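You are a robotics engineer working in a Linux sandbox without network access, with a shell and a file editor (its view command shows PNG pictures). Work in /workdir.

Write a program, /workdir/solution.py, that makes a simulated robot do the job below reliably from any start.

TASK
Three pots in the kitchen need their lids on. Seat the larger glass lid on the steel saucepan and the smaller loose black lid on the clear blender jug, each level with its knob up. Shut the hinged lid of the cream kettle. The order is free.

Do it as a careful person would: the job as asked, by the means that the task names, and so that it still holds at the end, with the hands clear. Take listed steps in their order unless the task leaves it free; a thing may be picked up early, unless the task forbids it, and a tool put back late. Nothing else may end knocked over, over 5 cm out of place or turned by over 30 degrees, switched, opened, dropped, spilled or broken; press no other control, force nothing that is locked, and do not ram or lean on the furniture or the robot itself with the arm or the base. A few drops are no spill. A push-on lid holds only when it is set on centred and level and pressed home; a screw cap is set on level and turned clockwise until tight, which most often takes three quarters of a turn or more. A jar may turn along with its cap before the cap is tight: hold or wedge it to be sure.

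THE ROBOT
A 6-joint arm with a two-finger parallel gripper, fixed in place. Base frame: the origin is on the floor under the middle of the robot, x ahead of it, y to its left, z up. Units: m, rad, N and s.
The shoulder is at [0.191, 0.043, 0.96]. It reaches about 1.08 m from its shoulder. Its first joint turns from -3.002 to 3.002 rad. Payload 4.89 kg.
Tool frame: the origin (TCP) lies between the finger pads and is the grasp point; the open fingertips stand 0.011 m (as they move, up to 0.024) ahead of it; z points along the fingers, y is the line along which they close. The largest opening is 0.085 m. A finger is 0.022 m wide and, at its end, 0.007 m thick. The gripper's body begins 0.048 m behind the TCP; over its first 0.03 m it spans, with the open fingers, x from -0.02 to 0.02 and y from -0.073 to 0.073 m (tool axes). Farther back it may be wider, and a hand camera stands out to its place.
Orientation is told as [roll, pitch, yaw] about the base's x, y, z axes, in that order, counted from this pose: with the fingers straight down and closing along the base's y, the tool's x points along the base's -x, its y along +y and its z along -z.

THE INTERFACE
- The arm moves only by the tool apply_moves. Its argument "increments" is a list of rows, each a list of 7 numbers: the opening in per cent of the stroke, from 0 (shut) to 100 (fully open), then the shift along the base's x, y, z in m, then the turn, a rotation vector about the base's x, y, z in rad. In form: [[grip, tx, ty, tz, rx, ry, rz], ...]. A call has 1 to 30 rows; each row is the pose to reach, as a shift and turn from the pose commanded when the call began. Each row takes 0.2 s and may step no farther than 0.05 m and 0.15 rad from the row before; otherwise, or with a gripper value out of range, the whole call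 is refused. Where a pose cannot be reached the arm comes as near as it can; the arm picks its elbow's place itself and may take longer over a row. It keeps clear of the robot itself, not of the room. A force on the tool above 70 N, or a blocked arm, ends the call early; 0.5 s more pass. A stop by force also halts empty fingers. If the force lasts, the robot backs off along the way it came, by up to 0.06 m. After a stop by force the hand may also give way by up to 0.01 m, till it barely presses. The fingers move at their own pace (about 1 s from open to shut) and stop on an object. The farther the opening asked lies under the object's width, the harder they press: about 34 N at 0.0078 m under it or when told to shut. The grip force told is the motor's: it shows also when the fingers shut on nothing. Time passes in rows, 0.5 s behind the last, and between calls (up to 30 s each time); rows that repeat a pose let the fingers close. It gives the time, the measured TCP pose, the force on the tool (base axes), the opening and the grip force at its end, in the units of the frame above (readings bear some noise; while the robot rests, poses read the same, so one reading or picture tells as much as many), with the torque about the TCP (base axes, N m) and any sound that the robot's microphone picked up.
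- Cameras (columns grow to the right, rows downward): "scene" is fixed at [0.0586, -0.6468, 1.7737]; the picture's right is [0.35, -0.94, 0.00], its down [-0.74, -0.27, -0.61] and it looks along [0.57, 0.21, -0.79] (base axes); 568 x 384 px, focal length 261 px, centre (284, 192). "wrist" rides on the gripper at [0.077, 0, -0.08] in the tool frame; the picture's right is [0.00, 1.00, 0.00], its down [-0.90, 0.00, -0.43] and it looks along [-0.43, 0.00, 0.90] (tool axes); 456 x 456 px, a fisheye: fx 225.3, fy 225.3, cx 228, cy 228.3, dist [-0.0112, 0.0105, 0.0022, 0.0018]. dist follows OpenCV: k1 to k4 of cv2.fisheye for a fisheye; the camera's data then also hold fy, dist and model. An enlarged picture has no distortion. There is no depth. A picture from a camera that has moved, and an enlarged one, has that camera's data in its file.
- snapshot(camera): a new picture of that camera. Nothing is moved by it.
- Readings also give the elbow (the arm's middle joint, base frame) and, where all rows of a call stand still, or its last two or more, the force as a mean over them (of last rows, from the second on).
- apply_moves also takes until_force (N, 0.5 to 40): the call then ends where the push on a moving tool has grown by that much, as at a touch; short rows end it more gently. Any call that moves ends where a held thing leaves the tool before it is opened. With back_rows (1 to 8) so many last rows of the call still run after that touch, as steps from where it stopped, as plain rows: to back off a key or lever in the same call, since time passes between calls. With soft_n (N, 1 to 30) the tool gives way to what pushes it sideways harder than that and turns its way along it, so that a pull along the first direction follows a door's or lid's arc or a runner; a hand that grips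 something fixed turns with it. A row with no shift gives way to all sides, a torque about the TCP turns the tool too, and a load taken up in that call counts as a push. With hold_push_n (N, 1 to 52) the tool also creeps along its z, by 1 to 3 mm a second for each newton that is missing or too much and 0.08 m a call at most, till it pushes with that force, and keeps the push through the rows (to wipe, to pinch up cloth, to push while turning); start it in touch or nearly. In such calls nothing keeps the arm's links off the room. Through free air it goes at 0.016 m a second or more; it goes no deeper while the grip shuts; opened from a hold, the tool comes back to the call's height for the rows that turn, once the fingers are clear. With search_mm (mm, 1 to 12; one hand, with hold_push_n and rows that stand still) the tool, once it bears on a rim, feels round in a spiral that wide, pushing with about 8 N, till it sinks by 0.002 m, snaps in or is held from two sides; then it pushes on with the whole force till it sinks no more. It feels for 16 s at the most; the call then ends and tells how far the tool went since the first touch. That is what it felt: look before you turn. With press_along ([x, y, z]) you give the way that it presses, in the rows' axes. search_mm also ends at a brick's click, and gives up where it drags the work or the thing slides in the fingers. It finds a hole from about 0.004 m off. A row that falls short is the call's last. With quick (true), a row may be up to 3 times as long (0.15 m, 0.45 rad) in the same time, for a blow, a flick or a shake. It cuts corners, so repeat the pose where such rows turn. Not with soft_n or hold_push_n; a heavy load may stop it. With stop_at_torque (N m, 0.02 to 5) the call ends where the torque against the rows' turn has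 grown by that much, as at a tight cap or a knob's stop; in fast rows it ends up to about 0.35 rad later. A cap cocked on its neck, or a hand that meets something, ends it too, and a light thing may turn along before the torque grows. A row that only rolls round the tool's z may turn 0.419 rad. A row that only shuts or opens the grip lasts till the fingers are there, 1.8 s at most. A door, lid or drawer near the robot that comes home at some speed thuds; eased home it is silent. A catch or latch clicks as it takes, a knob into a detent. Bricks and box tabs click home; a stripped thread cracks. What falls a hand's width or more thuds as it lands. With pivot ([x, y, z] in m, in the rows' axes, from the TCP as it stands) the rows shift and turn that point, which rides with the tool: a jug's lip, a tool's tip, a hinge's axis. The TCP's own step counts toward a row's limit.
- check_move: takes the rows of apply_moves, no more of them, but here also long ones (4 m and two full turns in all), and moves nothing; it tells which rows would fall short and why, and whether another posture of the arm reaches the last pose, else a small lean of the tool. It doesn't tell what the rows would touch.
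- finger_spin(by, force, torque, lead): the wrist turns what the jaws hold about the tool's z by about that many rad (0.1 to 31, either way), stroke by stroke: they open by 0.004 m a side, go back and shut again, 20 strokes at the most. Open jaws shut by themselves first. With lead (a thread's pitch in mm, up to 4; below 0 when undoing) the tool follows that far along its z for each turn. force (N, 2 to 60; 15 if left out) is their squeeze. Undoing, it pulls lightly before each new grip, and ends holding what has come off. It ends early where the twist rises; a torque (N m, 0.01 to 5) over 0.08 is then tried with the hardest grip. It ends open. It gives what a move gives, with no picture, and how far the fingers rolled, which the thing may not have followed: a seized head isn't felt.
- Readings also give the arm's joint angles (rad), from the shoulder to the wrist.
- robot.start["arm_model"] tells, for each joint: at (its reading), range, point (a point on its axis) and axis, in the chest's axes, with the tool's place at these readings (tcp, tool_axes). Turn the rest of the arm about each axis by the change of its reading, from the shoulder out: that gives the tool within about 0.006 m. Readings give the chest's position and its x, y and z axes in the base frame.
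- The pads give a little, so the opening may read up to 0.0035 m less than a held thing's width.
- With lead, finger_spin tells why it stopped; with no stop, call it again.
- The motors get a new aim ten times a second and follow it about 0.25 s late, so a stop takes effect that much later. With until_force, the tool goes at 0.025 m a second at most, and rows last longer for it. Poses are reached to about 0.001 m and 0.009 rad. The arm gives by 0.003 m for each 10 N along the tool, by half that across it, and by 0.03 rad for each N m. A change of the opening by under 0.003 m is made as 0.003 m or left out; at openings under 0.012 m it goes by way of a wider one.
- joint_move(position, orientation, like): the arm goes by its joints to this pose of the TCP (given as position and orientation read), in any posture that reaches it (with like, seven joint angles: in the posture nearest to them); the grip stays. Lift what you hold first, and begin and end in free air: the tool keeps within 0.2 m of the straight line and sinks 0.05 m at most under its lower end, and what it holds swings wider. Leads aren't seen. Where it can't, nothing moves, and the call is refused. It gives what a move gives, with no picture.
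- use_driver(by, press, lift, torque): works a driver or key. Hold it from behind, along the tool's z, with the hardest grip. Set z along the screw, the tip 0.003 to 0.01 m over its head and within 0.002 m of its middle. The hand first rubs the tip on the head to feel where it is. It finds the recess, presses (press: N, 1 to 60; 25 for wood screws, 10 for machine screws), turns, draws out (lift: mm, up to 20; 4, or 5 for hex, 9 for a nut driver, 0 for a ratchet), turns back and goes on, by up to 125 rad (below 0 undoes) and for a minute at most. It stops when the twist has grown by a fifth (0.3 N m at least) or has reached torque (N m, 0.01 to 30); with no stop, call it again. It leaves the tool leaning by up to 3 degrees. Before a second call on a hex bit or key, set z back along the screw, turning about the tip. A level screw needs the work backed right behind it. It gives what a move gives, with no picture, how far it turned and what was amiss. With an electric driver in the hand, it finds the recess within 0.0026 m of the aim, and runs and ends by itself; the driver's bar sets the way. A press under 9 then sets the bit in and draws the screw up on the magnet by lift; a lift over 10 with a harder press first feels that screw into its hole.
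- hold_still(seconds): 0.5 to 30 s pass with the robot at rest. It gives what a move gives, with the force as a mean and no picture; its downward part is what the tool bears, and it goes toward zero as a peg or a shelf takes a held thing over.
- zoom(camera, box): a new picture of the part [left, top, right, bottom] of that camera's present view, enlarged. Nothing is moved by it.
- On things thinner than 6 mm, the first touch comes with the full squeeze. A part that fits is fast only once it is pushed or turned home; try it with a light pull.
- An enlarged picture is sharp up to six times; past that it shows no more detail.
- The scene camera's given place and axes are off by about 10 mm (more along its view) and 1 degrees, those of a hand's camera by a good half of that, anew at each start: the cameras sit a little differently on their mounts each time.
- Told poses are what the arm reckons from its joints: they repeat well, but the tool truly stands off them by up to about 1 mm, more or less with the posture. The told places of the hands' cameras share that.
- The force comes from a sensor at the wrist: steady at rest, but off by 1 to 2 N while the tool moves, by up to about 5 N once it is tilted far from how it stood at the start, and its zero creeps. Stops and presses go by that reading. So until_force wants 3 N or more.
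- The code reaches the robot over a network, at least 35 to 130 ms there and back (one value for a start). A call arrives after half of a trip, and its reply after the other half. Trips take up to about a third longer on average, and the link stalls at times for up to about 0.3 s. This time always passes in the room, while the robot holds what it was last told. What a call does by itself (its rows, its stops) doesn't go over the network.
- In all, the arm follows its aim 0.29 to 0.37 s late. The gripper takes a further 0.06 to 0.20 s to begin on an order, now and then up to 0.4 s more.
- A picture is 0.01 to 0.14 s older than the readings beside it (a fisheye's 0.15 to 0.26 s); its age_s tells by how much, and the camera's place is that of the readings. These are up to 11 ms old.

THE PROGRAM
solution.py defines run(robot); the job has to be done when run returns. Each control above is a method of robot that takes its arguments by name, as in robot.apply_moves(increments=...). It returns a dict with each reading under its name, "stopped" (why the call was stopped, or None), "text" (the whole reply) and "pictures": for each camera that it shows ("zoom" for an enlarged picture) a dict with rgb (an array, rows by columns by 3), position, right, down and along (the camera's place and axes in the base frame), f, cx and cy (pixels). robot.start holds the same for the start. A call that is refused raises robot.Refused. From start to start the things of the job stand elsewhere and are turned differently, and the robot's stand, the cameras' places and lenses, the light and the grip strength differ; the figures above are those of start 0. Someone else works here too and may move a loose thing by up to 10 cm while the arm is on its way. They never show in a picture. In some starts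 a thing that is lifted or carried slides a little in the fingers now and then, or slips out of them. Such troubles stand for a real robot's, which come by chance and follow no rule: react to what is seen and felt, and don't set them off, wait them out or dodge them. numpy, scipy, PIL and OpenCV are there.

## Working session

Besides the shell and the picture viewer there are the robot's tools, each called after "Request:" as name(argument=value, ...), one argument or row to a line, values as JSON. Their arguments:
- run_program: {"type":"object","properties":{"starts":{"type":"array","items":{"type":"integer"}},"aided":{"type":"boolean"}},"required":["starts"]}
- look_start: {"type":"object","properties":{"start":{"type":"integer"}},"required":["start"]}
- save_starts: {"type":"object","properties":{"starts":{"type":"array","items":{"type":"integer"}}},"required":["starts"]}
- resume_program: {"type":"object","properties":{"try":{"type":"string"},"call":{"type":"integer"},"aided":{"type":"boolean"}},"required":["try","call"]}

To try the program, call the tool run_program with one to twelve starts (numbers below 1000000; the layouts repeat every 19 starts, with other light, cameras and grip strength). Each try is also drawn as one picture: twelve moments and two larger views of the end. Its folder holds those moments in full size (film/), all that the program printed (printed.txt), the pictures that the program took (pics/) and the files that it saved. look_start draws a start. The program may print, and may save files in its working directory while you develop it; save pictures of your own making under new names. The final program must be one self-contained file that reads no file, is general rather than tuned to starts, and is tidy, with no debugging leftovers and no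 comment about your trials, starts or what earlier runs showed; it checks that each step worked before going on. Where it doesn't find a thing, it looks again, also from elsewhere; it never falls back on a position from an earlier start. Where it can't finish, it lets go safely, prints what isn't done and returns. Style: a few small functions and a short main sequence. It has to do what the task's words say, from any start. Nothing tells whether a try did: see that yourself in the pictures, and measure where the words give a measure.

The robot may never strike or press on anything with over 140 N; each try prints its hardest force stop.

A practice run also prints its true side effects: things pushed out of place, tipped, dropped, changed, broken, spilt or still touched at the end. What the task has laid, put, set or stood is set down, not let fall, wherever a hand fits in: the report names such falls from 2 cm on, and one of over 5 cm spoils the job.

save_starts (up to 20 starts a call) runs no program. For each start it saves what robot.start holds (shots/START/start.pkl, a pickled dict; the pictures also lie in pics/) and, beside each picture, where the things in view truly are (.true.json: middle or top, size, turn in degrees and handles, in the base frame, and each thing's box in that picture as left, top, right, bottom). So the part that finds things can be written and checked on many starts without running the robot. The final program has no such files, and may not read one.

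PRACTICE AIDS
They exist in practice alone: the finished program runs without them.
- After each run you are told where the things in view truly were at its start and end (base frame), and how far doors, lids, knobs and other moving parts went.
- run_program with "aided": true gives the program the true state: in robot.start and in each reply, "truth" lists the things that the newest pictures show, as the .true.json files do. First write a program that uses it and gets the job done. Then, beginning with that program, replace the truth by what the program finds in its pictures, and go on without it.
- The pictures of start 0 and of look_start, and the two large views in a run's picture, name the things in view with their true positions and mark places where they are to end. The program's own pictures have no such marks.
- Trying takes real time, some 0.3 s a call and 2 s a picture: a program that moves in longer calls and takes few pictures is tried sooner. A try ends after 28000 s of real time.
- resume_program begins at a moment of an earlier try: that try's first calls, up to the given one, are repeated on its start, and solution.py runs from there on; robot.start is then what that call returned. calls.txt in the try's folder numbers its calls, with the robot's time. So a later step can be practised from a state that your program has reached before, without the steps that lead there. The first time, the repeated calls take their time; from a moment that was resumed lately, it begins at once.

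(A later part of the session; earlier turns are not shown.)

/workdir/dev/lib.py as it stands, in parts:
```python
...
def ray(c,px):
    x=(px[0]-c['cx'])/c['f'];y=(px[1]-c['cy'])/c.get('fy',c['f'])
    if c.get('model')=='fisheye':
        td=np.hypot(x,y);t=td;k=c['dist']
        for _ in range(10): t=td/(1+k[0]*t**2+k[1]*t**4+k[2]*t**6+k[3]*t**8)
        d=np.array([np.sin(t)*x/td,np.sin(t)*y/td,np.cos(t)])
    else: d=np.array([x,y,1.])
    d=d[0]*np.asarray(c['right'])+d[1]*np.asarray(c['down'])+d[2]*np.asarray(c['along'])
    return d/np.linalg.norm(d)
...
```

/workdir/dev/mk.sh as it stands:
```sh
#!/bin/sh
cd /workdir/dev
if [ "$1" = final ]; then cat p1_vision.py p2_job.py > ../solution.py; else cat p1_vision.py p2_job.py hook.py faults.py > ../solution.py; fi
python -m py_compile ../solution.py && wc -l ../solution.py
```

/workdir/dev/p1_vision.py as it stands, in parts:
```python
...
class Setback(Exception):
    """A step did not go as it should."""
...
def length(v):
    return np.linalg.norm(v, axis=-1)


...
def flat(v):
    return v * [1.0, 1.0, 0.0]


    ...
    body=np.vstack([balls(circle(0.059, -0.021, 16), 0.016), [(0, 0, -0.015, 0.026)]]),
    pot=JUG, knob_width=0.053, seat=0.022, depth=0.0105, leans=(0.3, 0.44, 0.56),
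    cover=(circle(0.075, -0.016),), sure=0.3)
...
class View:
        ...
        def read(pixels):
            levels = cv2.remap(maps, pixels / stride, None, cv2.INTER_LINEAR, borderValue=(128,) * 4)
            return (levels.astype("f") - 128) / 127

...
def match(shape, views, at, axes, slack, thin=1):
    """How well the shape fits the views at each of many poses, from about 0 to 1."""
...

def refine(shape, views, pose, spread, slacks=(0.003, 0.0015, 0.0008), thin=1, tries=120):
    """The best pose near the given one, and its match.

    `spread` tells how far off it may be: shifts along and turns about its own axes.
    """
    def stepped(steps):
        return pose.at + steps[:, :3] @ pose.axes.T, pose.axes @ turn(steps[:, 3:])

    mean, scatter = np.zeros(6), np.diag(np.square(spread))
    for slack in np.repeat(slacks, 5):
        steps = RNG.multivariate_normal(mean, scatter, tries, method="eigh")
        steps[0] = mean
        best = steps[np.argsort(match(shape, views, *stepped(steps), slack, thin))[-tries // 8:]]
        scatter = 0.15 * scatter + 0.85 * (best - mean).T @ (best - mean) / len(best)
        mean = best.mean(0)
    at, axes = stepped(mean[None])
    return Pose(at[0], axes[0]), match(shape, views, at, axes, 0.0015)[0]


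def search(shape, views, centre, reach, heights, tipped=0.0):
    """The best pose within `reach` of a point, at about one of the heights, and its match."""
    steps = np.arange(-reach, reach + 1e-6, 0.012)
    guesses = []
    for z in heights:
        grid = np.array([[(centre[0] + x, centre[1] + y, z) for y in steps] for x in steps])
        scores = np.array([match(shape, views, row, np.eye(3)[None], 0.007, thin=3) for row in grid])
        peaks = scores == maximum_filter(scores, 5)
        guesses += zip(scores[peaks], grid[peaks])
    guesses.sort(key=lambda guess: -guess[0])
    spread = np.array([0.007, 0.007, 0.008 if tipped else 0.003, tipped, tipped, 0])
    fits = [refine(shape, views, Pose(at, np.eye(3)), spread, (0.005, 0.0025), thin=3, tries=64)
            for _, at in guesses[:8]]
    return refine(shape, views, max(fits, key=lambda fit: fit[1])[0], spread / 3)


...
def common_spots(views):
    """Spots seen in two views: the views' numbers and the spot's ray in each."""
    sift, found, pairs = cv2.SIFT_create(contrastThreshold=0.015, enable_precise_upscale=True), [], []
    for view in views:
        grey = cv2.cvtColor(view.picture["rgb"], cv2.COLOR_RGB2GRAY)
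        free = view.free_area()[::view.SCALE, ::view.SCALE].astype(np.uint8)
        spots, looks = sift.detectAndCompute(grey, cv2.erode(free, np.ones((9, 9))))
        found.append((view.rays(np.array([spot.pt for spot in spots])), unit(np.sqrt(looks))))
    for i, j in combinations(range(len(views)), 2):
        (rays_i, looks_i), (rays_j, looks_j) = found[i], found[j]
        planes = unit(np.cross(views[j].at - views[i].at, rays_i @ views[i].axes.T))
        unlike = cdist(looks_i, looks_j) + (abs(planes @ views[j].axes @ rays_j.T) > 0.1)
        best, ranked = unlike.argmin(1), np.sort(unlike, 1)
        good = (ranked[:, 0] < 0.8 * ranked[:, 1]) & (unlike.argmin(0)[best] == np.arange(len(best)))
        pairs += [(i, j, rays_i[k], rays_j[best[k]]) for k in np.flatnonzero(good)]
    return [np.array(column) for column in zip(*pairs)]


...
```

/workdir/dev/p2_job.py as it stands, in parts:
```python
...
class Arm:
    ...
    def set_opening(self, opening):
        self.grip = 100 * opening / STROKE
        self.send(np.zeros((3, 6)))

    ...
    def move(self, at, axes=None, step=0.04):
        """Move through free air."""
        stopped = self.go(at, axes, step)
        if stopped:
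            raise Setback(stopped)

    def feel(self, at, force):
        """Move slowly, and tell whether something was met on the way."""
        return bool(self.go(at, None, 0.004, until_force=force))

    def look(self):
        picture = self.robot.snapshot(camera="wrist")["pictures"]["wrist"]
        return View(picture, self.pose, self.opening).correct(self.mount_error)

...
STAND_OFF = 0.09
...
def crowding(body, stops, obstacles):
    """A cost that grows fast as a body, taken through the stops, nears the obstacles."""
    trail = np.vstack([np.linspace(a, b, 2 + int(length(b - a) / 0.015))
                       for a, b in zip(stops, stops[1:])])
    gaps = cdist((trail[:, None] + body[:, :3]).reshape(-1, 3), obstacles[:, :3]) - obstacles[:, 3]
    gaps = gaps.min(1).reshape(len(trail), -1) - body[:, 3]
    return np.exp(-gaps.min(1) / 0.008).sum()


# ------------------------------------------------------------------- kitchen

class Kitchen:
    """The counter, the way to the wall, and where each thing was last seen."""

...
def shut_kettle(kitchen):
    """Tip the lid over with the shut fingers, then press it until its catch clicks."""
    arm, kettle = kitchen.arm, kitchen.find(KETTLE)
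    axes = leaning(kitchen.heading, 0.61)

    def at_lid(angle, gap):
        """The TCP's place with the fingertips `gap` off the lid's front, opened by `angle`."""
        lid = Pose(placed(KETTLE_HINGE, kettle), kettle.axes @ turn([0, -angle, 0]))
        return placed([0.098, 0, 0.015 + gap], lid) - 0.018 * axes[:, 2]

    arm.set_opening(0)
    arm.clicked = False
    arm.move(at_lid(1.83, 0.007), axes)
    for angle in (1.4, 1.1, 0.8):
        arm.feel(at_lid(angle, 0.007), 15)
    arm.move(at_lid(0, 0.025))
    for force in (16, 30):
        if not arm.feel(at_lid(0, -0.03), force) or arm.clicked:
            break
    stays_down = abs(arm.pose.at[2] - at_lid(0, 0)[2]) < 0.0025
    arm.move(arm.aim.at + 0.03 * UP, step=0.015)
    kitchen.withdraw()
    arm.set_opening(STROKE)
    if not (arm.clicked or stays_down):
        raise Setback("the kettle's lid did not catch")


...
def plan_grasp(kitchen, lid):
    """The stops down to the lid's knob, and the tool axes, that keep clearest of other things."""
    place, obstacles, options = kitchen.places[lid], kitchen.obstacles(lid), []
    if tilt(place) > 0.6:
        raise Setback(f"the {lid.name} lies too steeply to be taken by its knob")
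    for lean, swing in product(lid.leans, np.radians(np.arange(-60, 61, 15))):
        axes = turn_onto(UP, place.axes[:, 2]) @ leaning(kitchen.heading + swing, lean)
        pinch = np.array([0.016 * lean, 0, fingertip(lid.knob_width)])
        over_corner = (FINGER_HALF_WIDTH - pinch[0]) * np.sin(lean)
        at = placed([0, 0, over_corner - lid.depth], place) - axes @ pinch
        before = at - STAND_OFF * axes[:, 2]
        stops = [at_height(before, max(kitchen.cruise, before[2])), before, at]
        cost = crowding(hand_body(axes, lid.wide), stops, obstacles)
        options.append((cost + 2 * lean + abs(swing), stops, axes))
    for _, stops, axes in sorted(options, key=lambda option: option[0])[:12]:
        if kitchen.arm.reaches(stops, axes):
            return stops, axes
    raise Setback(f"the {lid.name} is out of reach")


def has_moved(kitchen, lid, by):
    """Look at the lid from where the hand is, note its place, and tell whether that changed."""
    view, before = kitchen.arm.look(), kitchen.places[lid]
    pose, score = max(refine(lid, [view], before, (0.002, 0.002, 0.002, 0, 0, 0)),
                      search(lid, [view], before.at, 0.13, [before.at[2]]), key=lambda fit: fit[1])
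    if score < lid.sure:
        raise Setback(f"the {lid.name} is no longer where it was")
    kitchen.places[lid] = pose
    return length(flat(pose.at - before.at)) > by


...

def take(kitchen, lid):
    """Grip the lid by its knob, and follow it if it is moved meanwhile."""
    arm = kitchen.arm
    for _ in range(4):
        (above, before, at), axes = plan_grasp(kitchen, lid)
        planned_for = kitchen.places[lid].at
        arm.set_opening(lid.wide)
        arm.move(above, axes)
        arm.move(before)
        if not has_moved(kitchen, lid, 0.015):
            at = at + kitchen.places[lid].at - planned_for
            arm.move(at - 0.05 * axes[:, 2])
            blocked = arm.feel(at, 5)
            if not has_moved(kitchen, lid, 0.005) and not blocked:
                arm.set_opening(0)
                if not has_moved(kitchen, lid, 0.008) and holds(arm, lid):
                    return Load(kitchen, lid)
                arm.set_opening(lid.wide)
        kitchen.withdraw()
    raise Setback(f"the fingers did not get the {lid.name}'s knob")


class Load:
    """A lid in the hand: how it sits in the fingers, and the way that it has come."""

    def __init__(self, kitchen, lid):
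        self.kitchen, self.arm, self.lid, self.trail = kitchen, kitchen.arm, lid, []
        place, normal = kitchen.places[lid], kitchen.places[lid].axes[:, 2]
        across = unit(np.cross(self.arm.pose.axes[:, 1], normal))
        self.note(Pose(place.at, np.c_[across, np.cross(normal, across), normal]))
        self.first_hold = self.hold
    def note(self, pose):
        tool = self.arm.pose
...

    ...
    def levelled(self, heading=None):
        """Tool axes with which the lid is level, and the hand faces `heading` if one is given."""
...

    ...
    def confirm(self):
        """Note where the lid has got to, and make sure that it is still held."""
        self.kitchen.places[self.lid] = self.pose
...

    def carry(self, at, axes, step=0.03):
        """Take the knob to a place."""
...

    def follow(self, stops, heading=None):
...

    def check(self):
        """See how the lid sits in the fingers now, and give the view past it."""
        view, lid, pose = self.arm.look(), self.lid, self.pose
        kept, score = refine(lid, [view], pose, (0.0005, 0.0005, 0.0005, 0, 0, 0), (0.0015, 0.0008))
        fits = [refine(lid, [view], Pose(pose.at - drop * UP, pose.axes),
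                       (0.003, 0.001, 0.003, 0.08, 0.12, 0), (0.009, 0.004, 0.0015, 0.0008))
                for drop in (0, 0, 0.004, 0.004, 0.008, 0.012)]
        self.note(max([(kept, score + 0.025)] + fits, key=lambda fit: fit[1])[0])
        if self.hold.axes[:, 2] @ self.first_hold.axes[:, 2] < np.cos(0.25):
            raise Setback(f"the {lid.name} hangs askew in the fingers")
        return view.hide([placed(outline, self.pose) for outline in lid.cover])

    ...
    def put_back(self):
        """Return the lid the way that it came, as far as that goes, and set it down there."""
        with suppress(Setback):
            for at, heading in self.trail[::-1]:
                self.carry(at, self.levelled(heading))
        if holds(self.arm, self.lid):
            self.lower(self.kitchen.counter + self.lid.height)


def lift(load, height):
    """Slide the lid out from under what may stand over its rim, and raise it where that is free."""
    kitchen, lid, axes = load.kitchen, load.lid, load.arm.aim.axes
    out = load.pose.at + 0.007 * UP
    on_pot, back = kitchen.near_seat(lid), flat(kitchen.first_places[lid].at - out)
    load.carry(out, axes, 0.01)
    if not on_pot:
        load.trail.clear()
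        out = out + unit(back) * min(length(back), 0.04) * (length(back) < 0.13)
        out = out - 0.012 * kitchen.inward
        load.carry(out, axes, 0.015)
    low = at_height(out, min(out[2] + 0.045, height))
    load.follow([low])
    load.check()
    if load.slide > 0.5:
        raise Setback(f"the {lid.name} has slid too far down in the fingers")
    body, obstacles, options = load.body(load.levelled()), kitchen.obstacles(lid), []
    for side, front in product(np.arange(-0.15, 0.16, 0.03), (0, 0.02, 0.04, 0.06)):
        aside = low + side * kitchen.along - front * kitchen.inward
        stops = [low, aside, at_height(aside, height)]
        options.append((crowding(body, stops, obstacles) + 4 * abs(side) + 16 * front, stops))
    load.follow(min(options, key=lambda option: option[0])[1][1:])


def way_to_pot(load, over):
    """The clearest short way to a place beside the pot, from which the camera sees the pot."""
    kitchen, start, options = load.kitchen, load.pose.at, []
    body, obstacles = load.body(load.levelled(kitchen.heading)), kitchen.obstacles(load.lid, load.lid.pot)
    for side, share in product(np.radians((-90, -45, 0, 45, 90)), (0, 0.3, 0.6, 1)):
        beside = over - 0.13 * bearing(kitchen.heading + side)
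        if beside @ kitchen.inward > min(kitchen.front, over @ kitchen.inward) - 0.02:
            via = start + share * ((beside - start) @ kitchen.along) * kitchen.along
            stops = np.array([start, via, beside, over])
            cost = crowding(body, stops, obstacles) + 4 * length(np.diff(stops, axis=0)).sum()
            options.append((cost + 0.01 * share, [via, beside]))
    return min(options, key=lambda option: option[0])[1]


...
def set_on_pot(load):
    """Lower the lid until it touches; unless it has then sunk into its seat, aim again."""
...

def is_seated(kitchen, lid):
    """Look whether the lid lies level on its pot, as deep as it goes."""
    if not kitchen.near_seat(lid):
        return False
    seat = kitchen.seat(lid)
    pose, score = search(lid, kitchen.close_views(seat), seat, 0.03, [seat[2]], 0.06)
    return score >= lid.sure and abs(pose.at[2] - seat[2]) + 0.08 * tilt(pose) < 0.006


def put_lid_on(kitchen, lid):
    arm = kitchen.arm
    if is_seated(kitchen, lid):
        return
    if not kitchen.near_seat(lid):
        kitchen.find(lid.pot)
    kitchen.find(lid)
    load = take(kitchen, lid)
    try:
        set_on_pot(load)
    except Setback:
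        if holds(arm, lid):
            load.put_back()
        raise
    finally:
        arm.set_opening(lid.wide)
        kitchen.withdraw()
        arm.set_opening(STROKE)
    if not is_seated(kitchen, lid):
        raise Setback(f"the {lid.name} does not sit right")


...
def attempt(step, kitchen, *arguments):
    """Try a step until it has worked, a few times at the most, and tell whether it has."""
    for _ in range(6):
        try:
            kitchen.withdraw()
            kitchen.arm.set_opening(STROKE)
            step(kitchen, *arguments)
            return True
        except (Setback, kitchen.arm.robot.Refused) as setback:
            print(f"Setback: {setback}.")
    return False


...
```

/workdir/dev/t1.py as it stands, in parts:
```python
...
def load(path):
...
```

```bash
cd /workdir; for s in 6015 6006; do echo == $s; grep -E "take>|lift>|held|check slide|PRINT" runs/014_start$s/log.txt | cut -c1-170 | sed 's/set_on_pot>//g' | head -48; done; cat runs/014_start6015/printed.txt | head
```

```text
== 6015
44 65s put_lid_on>take>set_opening [0.2707 0.3902 1.2001] F [-0.1, -0.3, 0.1] w 0.0771   
49 74s put_lid_on>take>feel [0.3309 0.4996 0.9454] F [-0.5, -1.1, 0.5] w 0.0771 {'until_force': 5}  
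51 77s put_lid_on>take>set_opening [0.3306 0.4999 0.948 ] F [-1.5, 0.4, 7.5] w 0.0518   
    held [  0.4   0.8 -29. ] tilt 0
53 79s put_lid_on>lift>carry [0.3297 0.4999 0.9536] F [-0.2, -0.7, -1.1] w 0.0518   
    held [  0.6   1.4 -28.6] tilt 0
54 80s put_lid_on>lift>carry [0.3293 0.4876 0.9538] F [-0.2, -0.7, -1.0] w 0.0518   
    held [ -0.5   1.1 -28.8] tilt 0
55 82s t_lid_on>lift>follow>carry [0.329  0.4874 0.9993] F [-0.1, -1.3, -0.8] w 0.0518   
    held [  0.5   0.5 -28.3] tilt 1
    check slide -0.01 tilt 0.8
57 84s t_lid_on>lift>follow>carry [0.3292 0.4873 1.1404] F [-0.4, -0.9, -0.2] w 0.0346  stopped in row 6: the held thing left the tool thud
PRINT Setback: the black lid slipped out of the fingers.
75 103s put_lid_on>take>set_opening [0.2716 0.377  1.2563] F [-0.5, -1.0, 0.4] w 0.0768   
80 112s put_lid_on>take>feel [0.329  0.4878 0.9464] F [-0.7, -0.5, 0.4] w 0.0768 {'until_force': 5}  
82 115s put_lid_on>take>set_opening [0.329  0.4876 0.9479] F [-0.6, -0.7, 3.2] w 0.0518   
    held [  0.5   1.8 -28.9] tilt 0
84 117s put_lid_on>lift>carry [0.3289 0.4866 0.9547] F [-0.5, -0.9, -1.5] w 0.0518   
    held [ -0.1   2.1 -28.7] tilt 0
85 118s put_lid_on>lift>carry [0.3298 0.4868 0.9545] F [-0.3, -0.8, -1.3] w 0.0518   
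    held [  0.4   1.8 -28.5] tilt 0
86 119s t_lid_on>lift>follow>carry [0.3298 0.4863 0.9997] F [-0.5, -0.7, -0.3] w 0.04  stopped in row 4: the held thing left the tool 
PRINT Setback: the black lid slipped out of the fingers.
105 140s put_lid_on>take>set_opening [0.272  0.3771 1.2017] F [0.0, -0.6, -0.1] w 0.0771   
110 150s put_lid_on>take>feel [0.33   0.4885 0.9455] F [-0.5, -0.6, 0.9] w 0.0771 {'until_force': 5}  
112 152s put_lid_on>take>set_opening [0.3299 0.4884 0.9484] F [-0.4, -0.1, 3.9] w 0.0518   
    held [ -0.4   3.7 -29.4] tilt 0
114 154s put_lid_on>lift>carry [0.3298 0.4883 0.9557] F [-0.7, -0.8, -1.0] w 0.0518   
    held [  0.4   3.1 -28.7] tilt 0
115 156s put_lid_on>lift>carry [0.3297 0.4844 0.9553] F [-0.2, -1.4, -1.0] w 0.0518   
    held [ -0.1   3.5 -28.3] tilt 0
116 157s t_lid_on>lift>follow>carry [0.3296 0.4843 1.0009] F [-0.6, -0.6, -1.4] w 0.0518   
    held [ -0.1   3.6 -28.9] tilt 0
    check slide -0.06 tilt 0.1
118 160s t_lid_on>lift>follow>carry [0.3297 0.4847 1.1841] F [-0.7, -1.2, -1.4] w 0.0518   
    held [ -0.2   3.2 -29.1] tilt 0
PRINT Setback: the black lid slipped out of the fingers.
137 180s put_lid_on>take>set_opening [0.2715 0.3769 1.3   ] F [-0.7, -1.0, 0.1] w 0.0771   
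142 189s put_lid_on>take>feel [0.338  0.4726 0.9462] F [-0.5, -0.7, 0.3] w 0.0771 {'until_force': 5}  
144 192s put_lid_on>take>set_opening [0.3381 0.4724 0.9479] F [-1.3, -1.1, 4.2] w 0.0518   
    held [ -0.1   1.3 -28.9] tilt 0
146 194s put_lid_on>lift>carry [0.3381 0.4728 0.9546] F [-0.6, -0.6, -1.3] w 0.0518   
    held [ -0.1   0.9 -28.6] tilt 0
147 196s put_lid_on>lift>carry [0.3297 0.4869 0.9554] F [-0.7, -0.9, -1.0] w 0.0518   
    held [  0.6   1.7 -28.4] tilt 0
148 197s t_lid_on>lift>follow>carry [0.3296 0.4868 1.0001] F [-0.4, -1.1, -1.7] w 0.0518   
    held [ -0.1   1.1 -28.1] tilt 0
    check slide -0.02 tilt 0.0
== 6006
44 67s put_lid_on>take>set_opening [0.2546 0.3213 1.1987] F [1.4, -0.1, 0.8] w 0.0773   
49 76s put_lid_on>take>feel [0.3156 0.4274 0.9546] F [0.9, -1.7, 1.4] w 0.0773 {'until_force': 5} stopped in row 13: TOUCH 
54 81s put_lid_on>take>set_opening [0.3149 0.4013 1.1987] F [1.4, -0.8, 0.0] w 0.0773   
59 90s put_lid_on>take>feel [0.3455 0.4424 0.9453] F [0.7, -1.0, 0.7] w 0.0773 {'until_force': 5}  
61 93s put_lid_on>take>set_opening [0.3456 0.4425 0.9478] F [-0.2, 0.4, 5.3] w 0.0522   
    held [  0.1   2.3 -28.8] tilt 0
63 95s put_lid_on>lift>carry [0.3458 0.4425 0.9542] F [1.5, -0.6, -0.8] w 0.0522   
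    held [  0.    2.3 -28.2] tilt 0
64 97s put_lid_on>lift>carry [0.3174 0.4163 0.9543] F [1.6, -0.5, -0.8] w 0.0522   
    held [  0.1   1.6 -28.3] tilt 0
65 98s t_lid_on>lift>follow>carry [0.3173 0.4159 0.9993] F [1.3, -1.2, -1.1] w 0.0522   
    held [  0.1   2.  -28.3] tilt 1
    check slide 0.01 tilt 0.6
67 102s t_lid_on>lift>follow>carry [0.3173 0.4158 1.1828] F [1.7, -0.6, -0.7] w 0.0522   
    held [ -0.5   1.3 -28.8] tilt 1
PRINT Setback: the black lid slipped out of the fingers.
86 122s put_lid_on>take>set_opening [0.2564 0.308  1.2987] F [2.2, -0.9, 0.3] w 0.0773   
91 131s put_lid_on>take>feel [0.3245 0.4116 0.9461] F [0.4, -1.0, 0.0] w 0.0773 {'until_force': 5}  
93 134s put_lid_on>take>set_opening [0.3246 0.4117 0.9478] F [-0.5, -1.2, 4.9] w 0.0514   
    held [  0.    2.  -28.8] tilt 0
95 136s put_lid_on>lift>carry [0.324  0.4115 0.9538] F [0.4, -0.9, -1.0] w 0.0514   
    held [ -0.1   1.4 -28.8] tilt 0
96 138s put_lid_on>lift>carry [0.317  0.4157 0.9541] F [0.8, -0.3, -0.7] w 0.0514   
    held [ -0.2   1.5 -28.1] tilt 0
97 139s t_lid_on>lift>follow>carry [0.3169 0.4163 0.9994] F [0.7, -1.2, -0.9] w 0.0514   
    held [  0.6   1.6 -28.4] tilt 1
    check slide -0.01 tilt 0.2
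99 141s t_lid_on>lift>follow>carry [0.3169 0.4162 1.1536] F [1.3, -1.3, -0.4] w 0.0136  stopped in row 6: the held thing left the tool thud
PRINT Setback: the black lid slipped out of the fingers.
117 161s put_lid_on>take>set_opening [0.2556 0.3078 1.2699] F [1.8, -1.5, 0.5] w 0.0773   
122 171s put_lid_on>take>feel [0.3271 0.4156 0.9455] F [1.0, -0.7, 0.5] w 0.0773 {'until_force': 5}  
124 174s put_lid_on>take>set_opening [0.327  0.4151 0.9478] F [0.4, -1.2, 3.9] w 0.0511   
    held [ -0.4   2.1 -28.8] tilt 0
126 176s put_lid_on>lift>carry [0.3272 0.4154 0.9544] F [0.2, -1.0, -1.4] w 0.0511   
    held [  0.2   2.5 -28.4] tilt 0
127 177s put_lid_on>lift>carry [0.3172 0.4165 0.9547] F [1.4, -1.1, -0.4] w 0.0511   
    held [ -0.4   2.1 -28.7] tilt 0
128 178s t_lid_on>lift>follow>carry [0.3173 0.4164 1.0002] F [0.9, -1.3, -0.5] w 0.0333  stopped in row 4: the held thing left the tool 
PRINT Setback: the black lid slipped out of the fingers.
147 199s put_lid_on>take>set_opening [0.2562 0.3089 1.1988] F [1.1, -0.9, 0.2] w 0.0773   
152 209s put_lid_on>take>feel [0.3129 0.4126 0.9463] F [1.0, -0.9, 0.2] w 0.0773 {'until_force': 5}  
154 212s put_lid_on>take>set_opening [0.3129 0.4125 0.9478] F [-0.9, 0.1, 5.7] w 0.0511   
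    held [ -0.4   1.9 -28.8] tilt 0
156 214s put_lid_on>lift>carry [0.3131 0.4128 0.9546] F [0.5, -0.9, -1.3] w 0.0511   
    held [ -0.6   1.6 -28.6] tilt 0
157 215s put_lid_on>lift>carry [0.3169 0.4168 0.9544] F [0.4, -1.1, -1.8] w 0.0511   
    held [ -0.1   1.8 -28.4] tilt 0
158 217s t_lid_on>lift>follow>carry [0.3169 0.4168 0.9996] F [1.0, -1.0, -1.0] w 0.0511   
Setback: the black lid slipped out of the fingers.
Setback: the black lid slipped out of the fingers.
Setback: the black lid slipped out of the fingers.
Setback: the glass lid slipped out of the fingers.
```

```bash
cd /workdir; python - <<'E'
p='dev/p2_job.py'; s=open(p).read()
def rep(a,b):
    global s
    assert s.count(a)==1,(s.count(a),a)
    s=s.replace(a,b)
i=s.index('def has_moved('); j=s.index('class Load:')
s=s[:i]+'''def confirm_place(kitchen, lid, within):
    """Look at the lid from where the hand is, and make sure that it has not been moved."""
    view, before = kitchen.arm.look(), kitchen.places[lid]
    pose, score = best([refine(lid, [view], before, (0.002, 0.002, 0.002, 0, 0, 0)),
                        search(lid, [view], before.at, 0.13, [before.at[2]])])
    if score >= lid.sure:
        kitchen.places[lid] = pose
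    if score < lid.sure or length(flat(pose.at - before.at)) > within:
        raise Setback(f"the {lid.name} is no longer where it was")


def holds(arm, lid):
    return arm.grip == 0 and abs(arm.opening - lid.knob_width) < 0.008


def take(kitchen, lid):
    """Grip the lid by its knob, and keep an eye on it on the way."""
    arm, planned_for = kitchen.arm, kitchen.places[lid].at
    (above, before, at), axes = plan_grasp(kitchen, lid)
    arm.set_opening(lid.wide)
    arm.move(above, axes)
    arm.move(before)
    confirm_place(kitchen, lid, 0.015)
    at = at + kitchen.places[lid].at - planned_for
    arm.move(at - 0.05 * axes[:, 2])
    blocked = arm.feel(at, 5)
    confirm_place(kitchen, lid, 0.005)
    if not blocked:
        arm.set_opening(0)
        confirm_place(kitchen, lid, 0.008)
    if not holds(arm, lid):
        raise Setback(f"the fingers did not get the {lid.name}'s knob")


'''+s[j:]
rep('''    load = take(kitchen, lid)
    try:
        set_on_pot(load)
    except Setback:
        if holds(arm, lid):
            load.put_back()
        raise
    finally:
''','''    try:
        take(kitchen, lid)
        deliver(Load(kitchen, lid))
    finally:
''')
rep('''def is_seated(''','''def deliver(load):
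    """Bring the lid to rest on its pot, or else back where it came from."""
    try:
        set_on_pot(load)
    except Setback:
        load.put_back()
        raise


def is_seated(''')
rep('''        with suppress(Setback):
            for at, heading in self.trail[::-1]:
                self.carry(at, self.levelled(heading))
''','''        with suppress(Setback):
            self.confirm()
            for at, heading in self.trail[::-1]:
                self.carry(at, self.levelled(heading))
''')
rep('''    arm.move(at_lid(1.83, 0.007), axes)
''','''    behind = at_lid(1.83, 0.007)
    arm.move(behind - STAND_OFF * axes[:, 2], axes)
    arm.move(behind)
''')
rep('''        self.note(max([(kept, score + 0.025)] + fits, key=lambda fit: fit[1])[0])
''','''        self.note(best([(kept, score + 0.025), *fits])[0])
''')
rep('''    load.follow(min(options, key=lambda option: option[0])[1][1:])
''','''    load.follow(cheapest_first(options)[0][1:])
''')
rep('''    return min(options, key=lambda option: option[0])[1]
''','''    return cheapest_first(options)[0]
''')
rep('''        options.append((cost + 2 * lean + abs(swing), stops, axes))
    for _, stops, axes in sorted(options, key=lambda option: option[0])[:12]:
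''','''        options.append((cost + 2 * lean + abs(swing), (stops, axes)))
    for stops, axes in cheapest_first(options)[:12]:
''')
rep('''    return np.exp(-gaps.min(1) / 0.008).sum()
''','''    return np.exp(-gaps.min(1) / 0.008).sum()


def cheapest_first(options):
    """The plans of (cost, plan) pairs, in order of their cost."""
    return [plan for _, plan in sorted(options, key=lambda option: option[0])]
''')
rep('for _ in range(6):\n        try','for _ in range(10):\n        try')
open(p,'w').write(s)
p='dev/p1_vision.py'; s=open(p).read()
rep('seat=0.022','seat=0.021')
rep('''def refine(''','''def best(fits):
    """The (pose, match) pair that matches best."""
    return max(fits, key=lambda fit: fit[1])


def refine(''')
rep('max(fits, key=lambda fit: fit[1])[0], spread / 3','best(fits)[0], spread / 3')
rep('''        best = steps[np.argsort(match(shape, views, *stepped(steps), slack, thin))[-tries // 8:]]
        scatter = 0.15 * scatter + 0.85 * (best - mean).T @ (best - mean) / len(best)
        mean = best.mean(0)
''','''        good = steps[np.argsort(match(shape, views, *stepped(steps), slack, thin))[-tries // 8:]]
        scatter = 0.15 * scatter + 0.85 * (good - mean).T @ (good - mean) / len(good)
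        mean = good.mean(0)
''')
rep('''        best, ranked = unlike.argmin(1), np.sort(unlike, 1)
        good = (ranked[:, 0] < 0.8 * ranked[:, 1]) & (unlike.argmin(0)[best] == np.arange(len(best)))
        pairs += [(i, j, rays_i[k], rays_j[best[k]]) for k in np.flatnonzero(good)]
''','''        mates, ranked = unlike.argmin(1), np.sort(unlike, 1)
        mutual = unlike.argmin(0)[mates] == np.arange(len(mates))
        clear = ranked[:, 0] < 0.8 * ranked[:, 1]
        pairs += [(i, j, rays_i[k], rays_j[mates[k]]) for k in np.flatnonzero(mutual & clear)]
''')
open(p,'w').write(s)
E
dev/mk.sh; awk 'length>100{print FILENAME": "FNR": "length}' dev/p1_vision.py dev/p2_job.py
```

```text
1025 ../solution.py
dev/p1_vision.py: 294: 101
dev/p1_vision.py: 348: 101
dev/p1_vision.py: 367: 102
dev/p2_job.py: 74: 103
dev/p2_job.py: 383: 106
```

Request:
run_program(
  starts=[47,48,49,50,51,52,53,54,55,56],
  aided=true,
)

```text
start 47: the program ran to its end; ended at 187 s after 126 calls; force stops 0; side effects: none; picture: runs/015_start47/film.png
truly, at the start (base frame, m): saucepan lid middle [0.429, -0.392, 0.929], turned 123.0 degrees; saucepan middle [0.76, -0.304, 1.014], turned -136.0 degrees; blender lid middle [0.587, -0.12, 0.919], turned -135.0 degrees; blender jug middle [0.767, 0.046, 1.003], turned 45.0 degrees; kettle lid middle [0.554, -0.575, 1.172], turned to 82.0 degrees (shut 0.0, open 82.0); bowl middle [0.239, -0.479, 0.931], turned -135.0 degrees; kettle switch middle [0.484, -0.508, 0.938], turned to 0.0 degrees (shut 0.0, open 14.0)
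truly, at the end (base frame, m): saucepan lid middle [0.82, -0.246, 1.08], turned 123.0 degrees; saucepan middle [0.76, -0.304, 1.014], turned -136.0 degrees; blender lid middle [0.749, 0.028, 1.112], turned -135.0 degrees; blender jug middle [0.767, 0.046, 1.003], turned 45.0 degrees; kettle lid middle [0.589, -0.54, 1.115], turned to -0.0 degrees (shut 0.0, open 82.0); sandwich press plate middle [1.026, -0.008, 0.993], turned to -0.0 degrees (shut 0.0, open 100.0)
truly, parts that move: kettle lid turns from 0 (shut) to 82 (open) degrees: 82 at the start, -0 to 82 on the way, -0 at the end; kettle switch turns from 0 (shut) to 14 (open) degrees: 0 at the start, 0 to 0 on the way, 0 at the end; toaster lever slides from 0 (shut) to 76 (open) mm: -0 at the start, -0 to -0 on the way, -0 at the end; toaster browning dial turns from 0 (shut) to 250 (open) degrees: 100 at the start, 100 to 100 on the way, 100 at the end; toaster cancel button slides from 0 (shut) to 2 (open) mm: -0 at the start, -0 to -0 on the way, -0 at the end; induction plate heat dial turns from 210 (shut) to 0 (open) degrees: 210 at the start, 210 to 210 on the way, 210 at the end; sandwich press switch turns from -7 (shut) to 7 (open) degrees: -7 at the start, -7 to -7 on the way, -7 at the end; sandwich press plate turns from 0 (shut) to 100 (open) degrees: -0 at the start, -0 to -0 on the way, -0 at the end

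start 48: the program ran to its end; ended at 184 s after 127 calls; force stops 0; side effects: none; picture: runs/015_start48/film.png
truly, at the start (base frame, m): saucepan lid middle [0.391, -0.268, 0.929], turned -73.0 degrees; saucepan middle [0.702, -0.221, 1.014], turned 143.0 degrees; blender lid middle [0.587, -0.049, 0.919], turned -135.0 degrees; blender jug middle [0.759, 0.16, 1.003], turned 39.0 degrees; kettle lid middle [0.554, -0.505, 1.172], turned to 82.0 degrees (shut 0.0, open 82.0)
truly, at the end (base frame, m): saucepan lid middle [0.769, -0.273, 1.08], turned -73.0 degrees; saucepan middle [0.702, -0.221, 1.014], turned 143.0 degrees; blender lid middle [0.738, 0.144, 1.112], turned -135.0 degrees; blender jug middle [0.759, 0.16, 1.003], turned 39.0 degrees; kettle lid middle [0.589, -0.47, 1.115], turned to -0.0 degrees (shut 0.0, open 82.0)
truly, parts that move: kettle lid turns from 0 (shut) to 82 (open) degrees: 82 at the start, -0 to 82 on the way, -0 at the end; toaster lever slides from 0 (shut) to 76 (open) mm: -0 at the start, -0 to -0 on the way, -0 at the end; toaster cancel button slides from 0 (shut) to 2 (open) mm: -0 at the start, -0 to -0 on the way, -0 at the end; kettle switch turns from 0 (shut) to 14 (open) degrees: 0 at the start, 0 to 0 on the way, 0 at the end; toaster browning dial turns from 0 (shut) to 250 (open) degrees: 100 at the start, 100 to 100 on the way, 100 at the end; induction plate heat dial turns from 210 (shut) to 0 (open) degrees: 210 at the start, 210 to 210 on the way, 210 at the end; sandwich press plate turns from 0 (shut) to 100 (open) degrees: -0 at the start, -0 to -0 on the way, -0 at the end; sandwich press switch turns from -7 (shut) to 7 (open) degrees: -7 at the start, -7 to -7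 on the way, -7 at the end

start 49: the program ran to its end; ended at 182 s after 126 calls; force stops 0; side effects: none; picture: runs/015_start49/film.png
truly, at the start (base frame, m): saucepan lid middle [0.432, -0.365, 0.929], turned 97.0 degrees; saucepan middle [0.808, -0.266, 1.014], turned 45.0 degrees; blender lid middle [0.587, -0.12, 0.919], turned -135.0 degrees; blender jug middle [0.738, 0.041, 1.003], turned 45.0 degrees; kettle lid middle [0.554, -0.575, 1.172], turned to 82.0 degrees (shut 0.0, open 82.0); bowl middle [0.239, -0.479, 0.931], turned -135.0 degrees; kettle switch middle [0.484, -0.508, 0.938], turned to 0.0 degrees (shut 0.0, open 14.0)
truly, at the end (base frame, m): saucepan lid middle [0.75, -0.325, 1.08], turned 93.0 degrees; saucepan middle [0.808, -0.266, 1.014], turned 45.0 degrees; blender lid middle [0.72, 0.023, 1.112], turned -135.0 degrees; blender jug middle [0.738, 0.041, 1.003], turned 45.0 degrees; kettle lid middle [0.589, -0.54, 1.115], turned to -0.0 degrees (shut 0.0, open 82.0)
truly, parts that move: kettle lid turns from 0 (shut) to 82 (open) degrees: 82 at the start, -0 to 82 on the way, -0 at the end; kettle switch turns from 0 (shut) to 14 (open) degrees: 0 at the start, 0 to 0 on the way, 0 at the end; toaster lever slides from 0 (shut) to 76 (open) mm: -0 at the start, -0 to -0 on the way, -0 at the end; toaster browning dial turns from 0 (shut) to 250 (open) degrees: 100 at the start, 100 to 100 on the way, 100 at the end; toaster cancel button slides from 0 (shut) to 2 (open) mm: -0 at the start, -0 to -0 on the way, -0 at the end; induction plate heat dial turns from 210 (shut) to 0 (open) degrees: 210 at the start, 210 to 210 on the way, 210 at the end; sandwich press switch turns from -7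 (shut) to 7 (open) degrees: -7 at the start, -7 to -7 on the way, -7 at the end; sandwich press plate turns from 0 (shut) to 100 (open) degrees: -0 at the start, -0 to -0 on the way, -0 at the end

start 50: the program ran to its end; ended at 202 s after 151 calls; force stops 0; side effects: none; picture: runs/015_start50/film.png
truly, at the start (base frame, m): saucepan lid middle [0.407, -0.253, 0.929], turned -132.0 degrees; saucepan middle [0.782, -0.243, 1.014], turned 48.0 degrees; blender lid middle [0.587, -0.049, 0.919], turned -135.0 degrees; blender jug middle [0.767, 0.117, 1.003], turned 45.0 degrees; kettle lid middle [0.554, -0.505, 1.172], turned to 82.0 degrees (shut 0.0, open 82.0); bowl middle [0.239, -0.409, 0.931], turned -135.0 degrees
truly, at the end (base frame, m): saucepan lid middle [0.726, -0.306, 1.08], turned -132.0 degrees; saucepan middle [0.782, -0.243, 1.014], turned 48.0 degrees; blender lid middle [0.748, 0.1, 1.112], turned -150.0 degrees; blender jug middle [0.767, 0.117, 1.003], turned 45.0 degrees; kettle lid middle [0.589, -0.469, 1.115], turned to -0.0 degrees (shut 0.0, open 82.0); sandwich press plate middle [1.026, 0.063, 0.993], turned to -0.0 degrees (shut 0.0, open 100.0)
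truly, parts that move: kettle lid turns from 0 (shut) to 82 (open) degrees: 82 at the start, -0 to 82 on the way, -0 at the end; toaster lever slides from 0 (shut) to 76 (open) mm: -0 at the start, -0 to -0 on the way, -0 at the end; kettle switch turns from 0 (shut) to 14 (open) degrees: 0 at the start, 0 to 0 on the way, 0 at the end; toaster browning dial turns from 0 (shut) to 250 (open) degrees: 100 at the start, 100 to 100 on the way, 100 at the end; induction plate heat dial turns from 210 (shut) to 0 (open) degrees: 210 at the start, 210 to 210 on the way, 210 at the end; toaster cancel button slides from 0 (shut) to 2 (open) mm: -0 at the start, -0 to -0 on the way, -0 at the end; sandwich press switch turns from -7 (shut) to 7 (open) degrees: -7 at the start, -7 to -7 on the way, -7 at the end; sandwich press plate turns from 0 (shut) to 100 (open) degrees: -0 at the start, -0 to -0 on the way, -0 at the end
Setback: the black lid is no longer where it was.

start 51: the program ran to its end; ended at 222 s after 152 calls; force stops 0; side effects: none; picture: runs/015_start51/film.png
truly, at the start (base frame, m): saucepan lid middle [0.433, -0.288, 0.929], turned 27.0 degrees; saucepan middle [0.75, -0.264, 1.014], turned 128.0 degrees; blender lid middle [0.622, -0.085, 0.919], turned -135.0 degrees; blender jug middle [0.784, 0.108, 1.003], turned 54.0 degrees; kettle lid middle [0.589, -0.54, 1.172], turned to 82.0 degrees (shut 0.0, open 82.0)
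truly, at the end (base frame, m): saucepan lid middle [0.801, -0.329, 1.081], turned 27.0 degrees; saucepan middle [0.75, -0.264, 1.014], turned 128.0 degrees; blender lid middle [0.768, 0.087, 1.112], turned -135.0 degrees; blender jug middle [0.784, 0.108, 1.003], turned 53.0 degrees; kettle lid middle [0.624, -0.505, 1.115], turned to -0.0 degrees (shut 0.0, open 82.0)
truly, parts that move: kettle lid turns from 0 (shut) to 82 (open) degrees: 82 at the start, -0 to 82 on the way, -0 at the end; toaster cancel button slides from 0 (shut) to 2 (open) mm: -0 at the start, -0 to -0 on the way, -0 at the end; toaster lever slides from 0 (shut) to 76 (open) mm: -0 at the start, -0 to -0 on the way, -0 at the end; toaster browning dial turns from 0 (shut) to 250 (open) degrees: 100 at the start, 100 to 100 on the way, 100 at the end; kettle switch turns from 0 (shut) to 14 (open) degrees: 0 at the start, 0 to 0 on the way, 0 at the end; induction plate heat dial turns from 210 (shut) to 0 (open) degrees: 210 at the start, 210 to 210 on the way, 210 at the end; sandwich press switch turns from -7 (shut) to 7 (open) degrees: -7 at the start, -7 to -7 on the way, -7 at the end; sandwich press plate turns from 0 (shut) to 100 (open) degrees: -0 at the start, -0 to -0 on the way, -0 at the end
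Setback: the black lid is no longer where it was.

start 52: the program ran to its end; ended at 177 s after 127 calls; force stops 0; side effects: none; picture: runs/015_start52/film.png
truly, at the start (base frame, m): saucepan lid middle [0.417, -0.294, 0.929], turned 63.0 degrees; saucepan middle [0.799, -0.247, 1.014], turned -121.0 degrees; blender lid middle [0.565, -0.112, 0.919], turned 146.0 degrees; blender jug middle [0.803, 0.081, 1.003], turned 45.0 degrees; kettle lid middle [0.589, -0.54, 1.172], turned to 82.0 degrees (shut 0.0, open 82.0)
truly, at the end (base frame, m): saucepan lid middle [0.841, -0.175, 1.08], turned 65.0 degrees; saucepan middle [0.799, -0.247, 1.014], turned -121.0 degrees; blender lid middle [0.783, 0.063, 1.112], turned 149.0 degrees; blender jug middle [0.803, 0.081, 1.003], turned 45.0 degrees; kettle lid middle [0.625, -0.505, 1.115], turned to -0.0 degrees (shut 0.0, open 82.0); sandwich press plate middle [1.061, 0.028, 0.993], turned to -0.0 degrees (shut 0.0, open 100.0)
truly, parts that move: kettle lid turns from 0 (shut) to 82 (open) degrees: 82 at the start, -0 to 82 on the way, -0 at the end; toaster lever slides from 0 (shut) to 76 (open) mm: -0 at the start, -0 to -0 on the way, -0 at the end; toaster browning dial turns from 0 (shut) to 250 (open) degrees: 100 at the start, 100 to 100 on the way, 100 at the end; kettle switch turns from 0 (shut) to 14 (open) degrees: 0 at the start, 0 to 0 on the way, 0 at the end; induction plate heat dial turns from 210 (shut) to 0 (open) degrees: 210 at the start, 210 to 210 on the way, 210 at the end; toaster cancel button slides from 0 (shut) to 2 (open) mm: -0 at the start, -0 to -0 on the way, -0 at the end; sandwich press plate turns from 0 (shut) to 100 (open) degrees: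 -0 at the start, -0 to -0 on the way, -0 at the end; cutlery drawer slides from 0 (shut) to 368 (open) mm: 0 at the start, 0 to 0 on the way, 0 at the end

start 53: the program ran to its end; ended at 217 s after 151 calls; force stops 0; side effects: none; picture: runs/015_start53/film.png
truly, at the start (base frame, m): saucepan lid middle [0.45, -0.323, 0.929], turned 91.0 degrees; saucepan middle [0.844, -0.231, 1.014], turned 45.0 degrees; blender lid middle [0.622, -0.085, 0.919], turned -135.0 degrees; blender jug middle [0.859, 0.186, 1.003], turned 49.0 degrees; kettle lid middle [0.589, -0.54, 1.172], turned to 82.0 degrees (shut 0.0, open 82.0); bowl middle [0.274, -0.444, 0.931], turned -135.0 degrees
truly, at the end (base frame, m): saucepan lid middle [0.785, -0.291, 1.08], turned 91.0 degrees; saucepan middle [0.844, -0.231, 1.014], turned 45.0 degrees; blender lid middle [0.841, 0.168, 1.112], turned -135.0 degrees; blender jug middle [0.859, 0.186, 1.003], turned 49.0 degrees; kettle lid middle [0.625, -0.505, 1.115], turned to -0.0 degrees (shut 0.0, open 82.0); teaspoon middle [1.073, 0.369, 0.907], turned -125.0 degrees
truly, parts that move: kettle lid turns from 0 (shut) to 82 (open) degrees: 82 at the start, -0 to 82 on the way, -0 at the end; toaster lever slides from 0 (shut) to 76 (open) mm: -0 at the start, -0 to -0 on the way, -0 at the end; toaster browning dial turns from 0 (shut) to 250 (open) degrees: 100 at the start, 100 to 100 on the way, 100 at the end; kettle switch turns from 0 (shut) to 14 (open) degrees: 0 at the start, 0 to 0 on the way, 0 at the end; induction plate heat dial turns from 210 (shut) to 0 (open) degrees: 210 at the start, 210 to 210 on the way, 210 at the end; toaster cancel button slides from 0 (shut)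 to 2 (open) mm: -0 at the start, -0 to -0 on the way, -0 at the end; sandwich press plate turns from 0 (shut) to 100 (open) degrees: -0 at the start, -0 to -0 on the way, -0 at the end; sandwich press switch turns from -7 (shut) to 7 (open) degrees: -7 at the start, -7 to -7 on the way, -7 at the end
Setback: the black lid is no longer where it was.

start 54: the program ran to its end; ended at 176 s after 127 calls; force stops 0; side effects: none; picture: runs/015_start54/film.png
truly, at the start (base frame, m): saucepan lid middle [0.458, -0.308, 0.929], turned -6.0 degrees; saucepan middle [0.844, -0.231, 1.014], turned 45.0 degrees; blender lid middle [0.653, -0.024, 0.919], turned -45.0 degrees; blender jug middle [0.803, 0.081, 1.003], turned 45.0 degrees; kettle lid middle [0.589, -0.54, 1.172], turned to 82.0 degrees (shut 0.0, open 82.0); slice of bread middle [0.507, -0.748, 1.457]; toaster lever middle [0.402, -0.657, 1.026], slid to -0.0 (shut 0.0, open 0.076); toaster browning dial middle [0.304, -0.601, 0.938], turned to 100.0 degrees (shut 0.0, open 250.0); orange middle [0.381, -0.875, 1.486]; bowl middle [0.274, -0.444, 0.931], turned -135.0 degrees; slice of bread middle [0.606, -0.649, 1.457]; microwave door middle [0.037, -0.749, 1.041], turned to 0.0 degrees (shut 0.0, open 100.0); toaster middle [0.424, -0.679, 0.995], turned -135.0 degrees
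truly, at the end (base frame, m): saucepan lid middle [0.784, -0.289, 1.081], turned -6.0 degrees; saucepan middle [0.844, -0.231, 1.014], turned 45.0 degrees; blender lid middle [0.783, 0.063, 1.112], turned -45.0 degrees; blender jug middle [0.803, 0.081, 1.003], turned 45.0 degrees; kettle lid middle [0.625, -0.505, 1.115], turned to -0.0 degrees (shut 0.0, open 82.0); sandwich press plate middle [1.061, 0.028, 0.993], turned to -0.0 degrees (shut 0.0, open 100.0)
truly, parts that move: kettle lid turns from 0 (shut) to 82 (open) degrees: 82 at the start, -0 to 82 on the way, -0 at the end; toaster lever slides from 0 (shut) to 76 (open) mm: -0 at the start, -0 to -0 on the way, -0 at the end; toaster browning dial turns from 0 (shut) to 250 (open) degrees: 100 at the start, 100 to 100 on the way, 100 at the end; microwave door turns from 0 (shut) to 100 (open) degrees: 0 at the start, 0 to 0 on the way, 0 at the end; kettle switch turns from 0 (shut) to 14 (open) degrees: 0 at the start, 0 to 0 on the way, 0 at the end; induction plate heat dial turns from 210 (shut) to 0 (open) degrees: 210 at the start, 210 to 210 on the way, 210 at the end; toaster cancel button slides from 0 (shut) to 2 (open) mm: -0 at the start, -0 to -0 on the way, -0 at the end; sandwich press switch turns from -7 (shut) to 7 (open) degrees: -7 at the start, -7 to -7 on the way, -7 at the end

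start 55: the program ran to its end; ended at 178 s after 126 calls; force stops 0; side effects: none; picture: runs/015_start55/film.png
truly, at the start (base frame, m): saucepan lid middle [0.417, -0.252, 0.929], turned -147.0 degrees; saucepan middle [0.742, -0.213, 1.014], turned -131.0 degrees; blender lid middle [0.587, -0.049, 0.919], turned -135.0 degrees; blender jug middle [0.767, 0.117, 1.003], turned 45.0 degrees; kettle lid middle [0.554, -0.505, 1.172], turned to 82.0 degrees (shut 0.0, open 82.0)
truly, at the end (base frame, m): saucepan lid middle [0.796, -0.151, 1.08], turned -146.0 degrees; saucepan middle [0.742, -0.213, 1.014], turned -131.0 degrees; blender lid middle [0.748, 0.098, 1.112], turned -135.0 degrees; blender jug middle [0.767, 0.117, 1.003], turned 45.0 degrees; kettle lid middle [0.589, -0.47, 1.115], turned to -0.0 degrees (shut 0.0, open 82.0); sandwich press plate middle [1.026, 0.063, 0.993], turned to -0.0 degrees (shut 0.0, open 100.0)
truly, parts that move: kettle lid turns from 0 (shut) to 82 (open) degrees: 82 at the start, -0 to 82 on the way, -0 at the end; toaster lever slides from 0 (shut) to 76 (open) mm: -0 at the start, -0 to -0 on the way, -0 at the end; toaster cancel button slides from 0 (shut) to 2 (open) mm: -0 at the start, -0 to -0 on the way, -0 at the end; kettle switch turns from 0 (shut) to 14 (open) degrees: 0 at the start, 0 to 0 on the way, 0 at the end; toaster browning dial turns from 0 (shut) to 250 (open) degrees: 100 at the start, 100 to 100 on the way, 100 at the end; induction plate heat dial turns from 210 (shut) to 0 (open) degrees: 210 at the start, 210 to 210 on the way, 210 at the end; sandwich press plate turns from 0 (shut) to 100 (open) degrees: -0 at the start, -0 to -0 on the way,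 -0 at the end; sandwich press switch turns from -7 (shut) to 7 (open) degrees: -7 at the start, -7 to -7 on the way, -7 at the end

start 56: the program ran to its end; ended at 218 s after 151 calls; force stops 0; side effects: none; picture: runs/015_start56/film.png
truly, at the start (base frame, m): saucepan lid middle [0.41, -0.307, 0.929], turned 21.0 degrees; saucepan middle [0.765, -0.308, 1.014], turned -110.0 degrees; blender lid middle [0.587, -0.12, 0.919], turned -135.0 degrees; blender jug middle [0.767, 0.046, 1.003], turned 45.0 degrees; kettle lid middle [0.554, -0.575, 1.172], turned to 82.0 degrees (shut 0.0, open 82.0)
truly, at the end (base frame, m): saucepan lid middle [0.793, -0.229, 1.081], turned 20.0 degrees; saucepan middle [0.765, -0.308, 1.014], turned -110.0 degrees; blender lid middle [0.747, 0.028, 1.112], turned -134.0 degrees; blender jug middle [0.767, 0.046, 1.003], turned 45.0 degrees; kettle lid middle [0.589, -0.54, 1.115], turned to -0.0 degrees (shut 0.0, open 82.0); sandwich press plate middle [1.026, -0.008, 0.993], turned to -0.0 degrees (shut 0.0, open 100.0)
truly, parts that move: kettle lid turns from 0 (shut) to 82 (open) degrees: 82 at the start, -0 to 82 on the way, -0 at the end; toaster cancel button slides from 0 (shut) to 2 (open) mm: -0 at the start, -0 to -0 on the way, -0 at the end; kettle switch turns from 0 (shut) to 14 (open) degrees: 0 at the start, 0 to 0 on the way, 0 at the end; toaster lever slides from 0 (shut) to 76 (open) mm: -0 at the start, -0 to -0 on the way, -0 at the end; toaster browning dial turns from 0 (shut) to 250 (open) degrees: 100 at the start, 100 to 100 on the way, 100 at the end; induction plate heat dial turns from 210 (shut) to 0 (open) degrees: 210 at the start, 210 to 210 on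 the way, 210 at the end; sandwich press switch turns from -7 (shut) to 7 (open) degrees: -7 at the start, -7 to -7 on the way, -7 at the end; sandwich press plate turns from 0 (shut) to 100 (open) degrees: -0 at the start, -0 to -0 on the way, -0 at the end
Setback: the black lid is no longer where it was.
```

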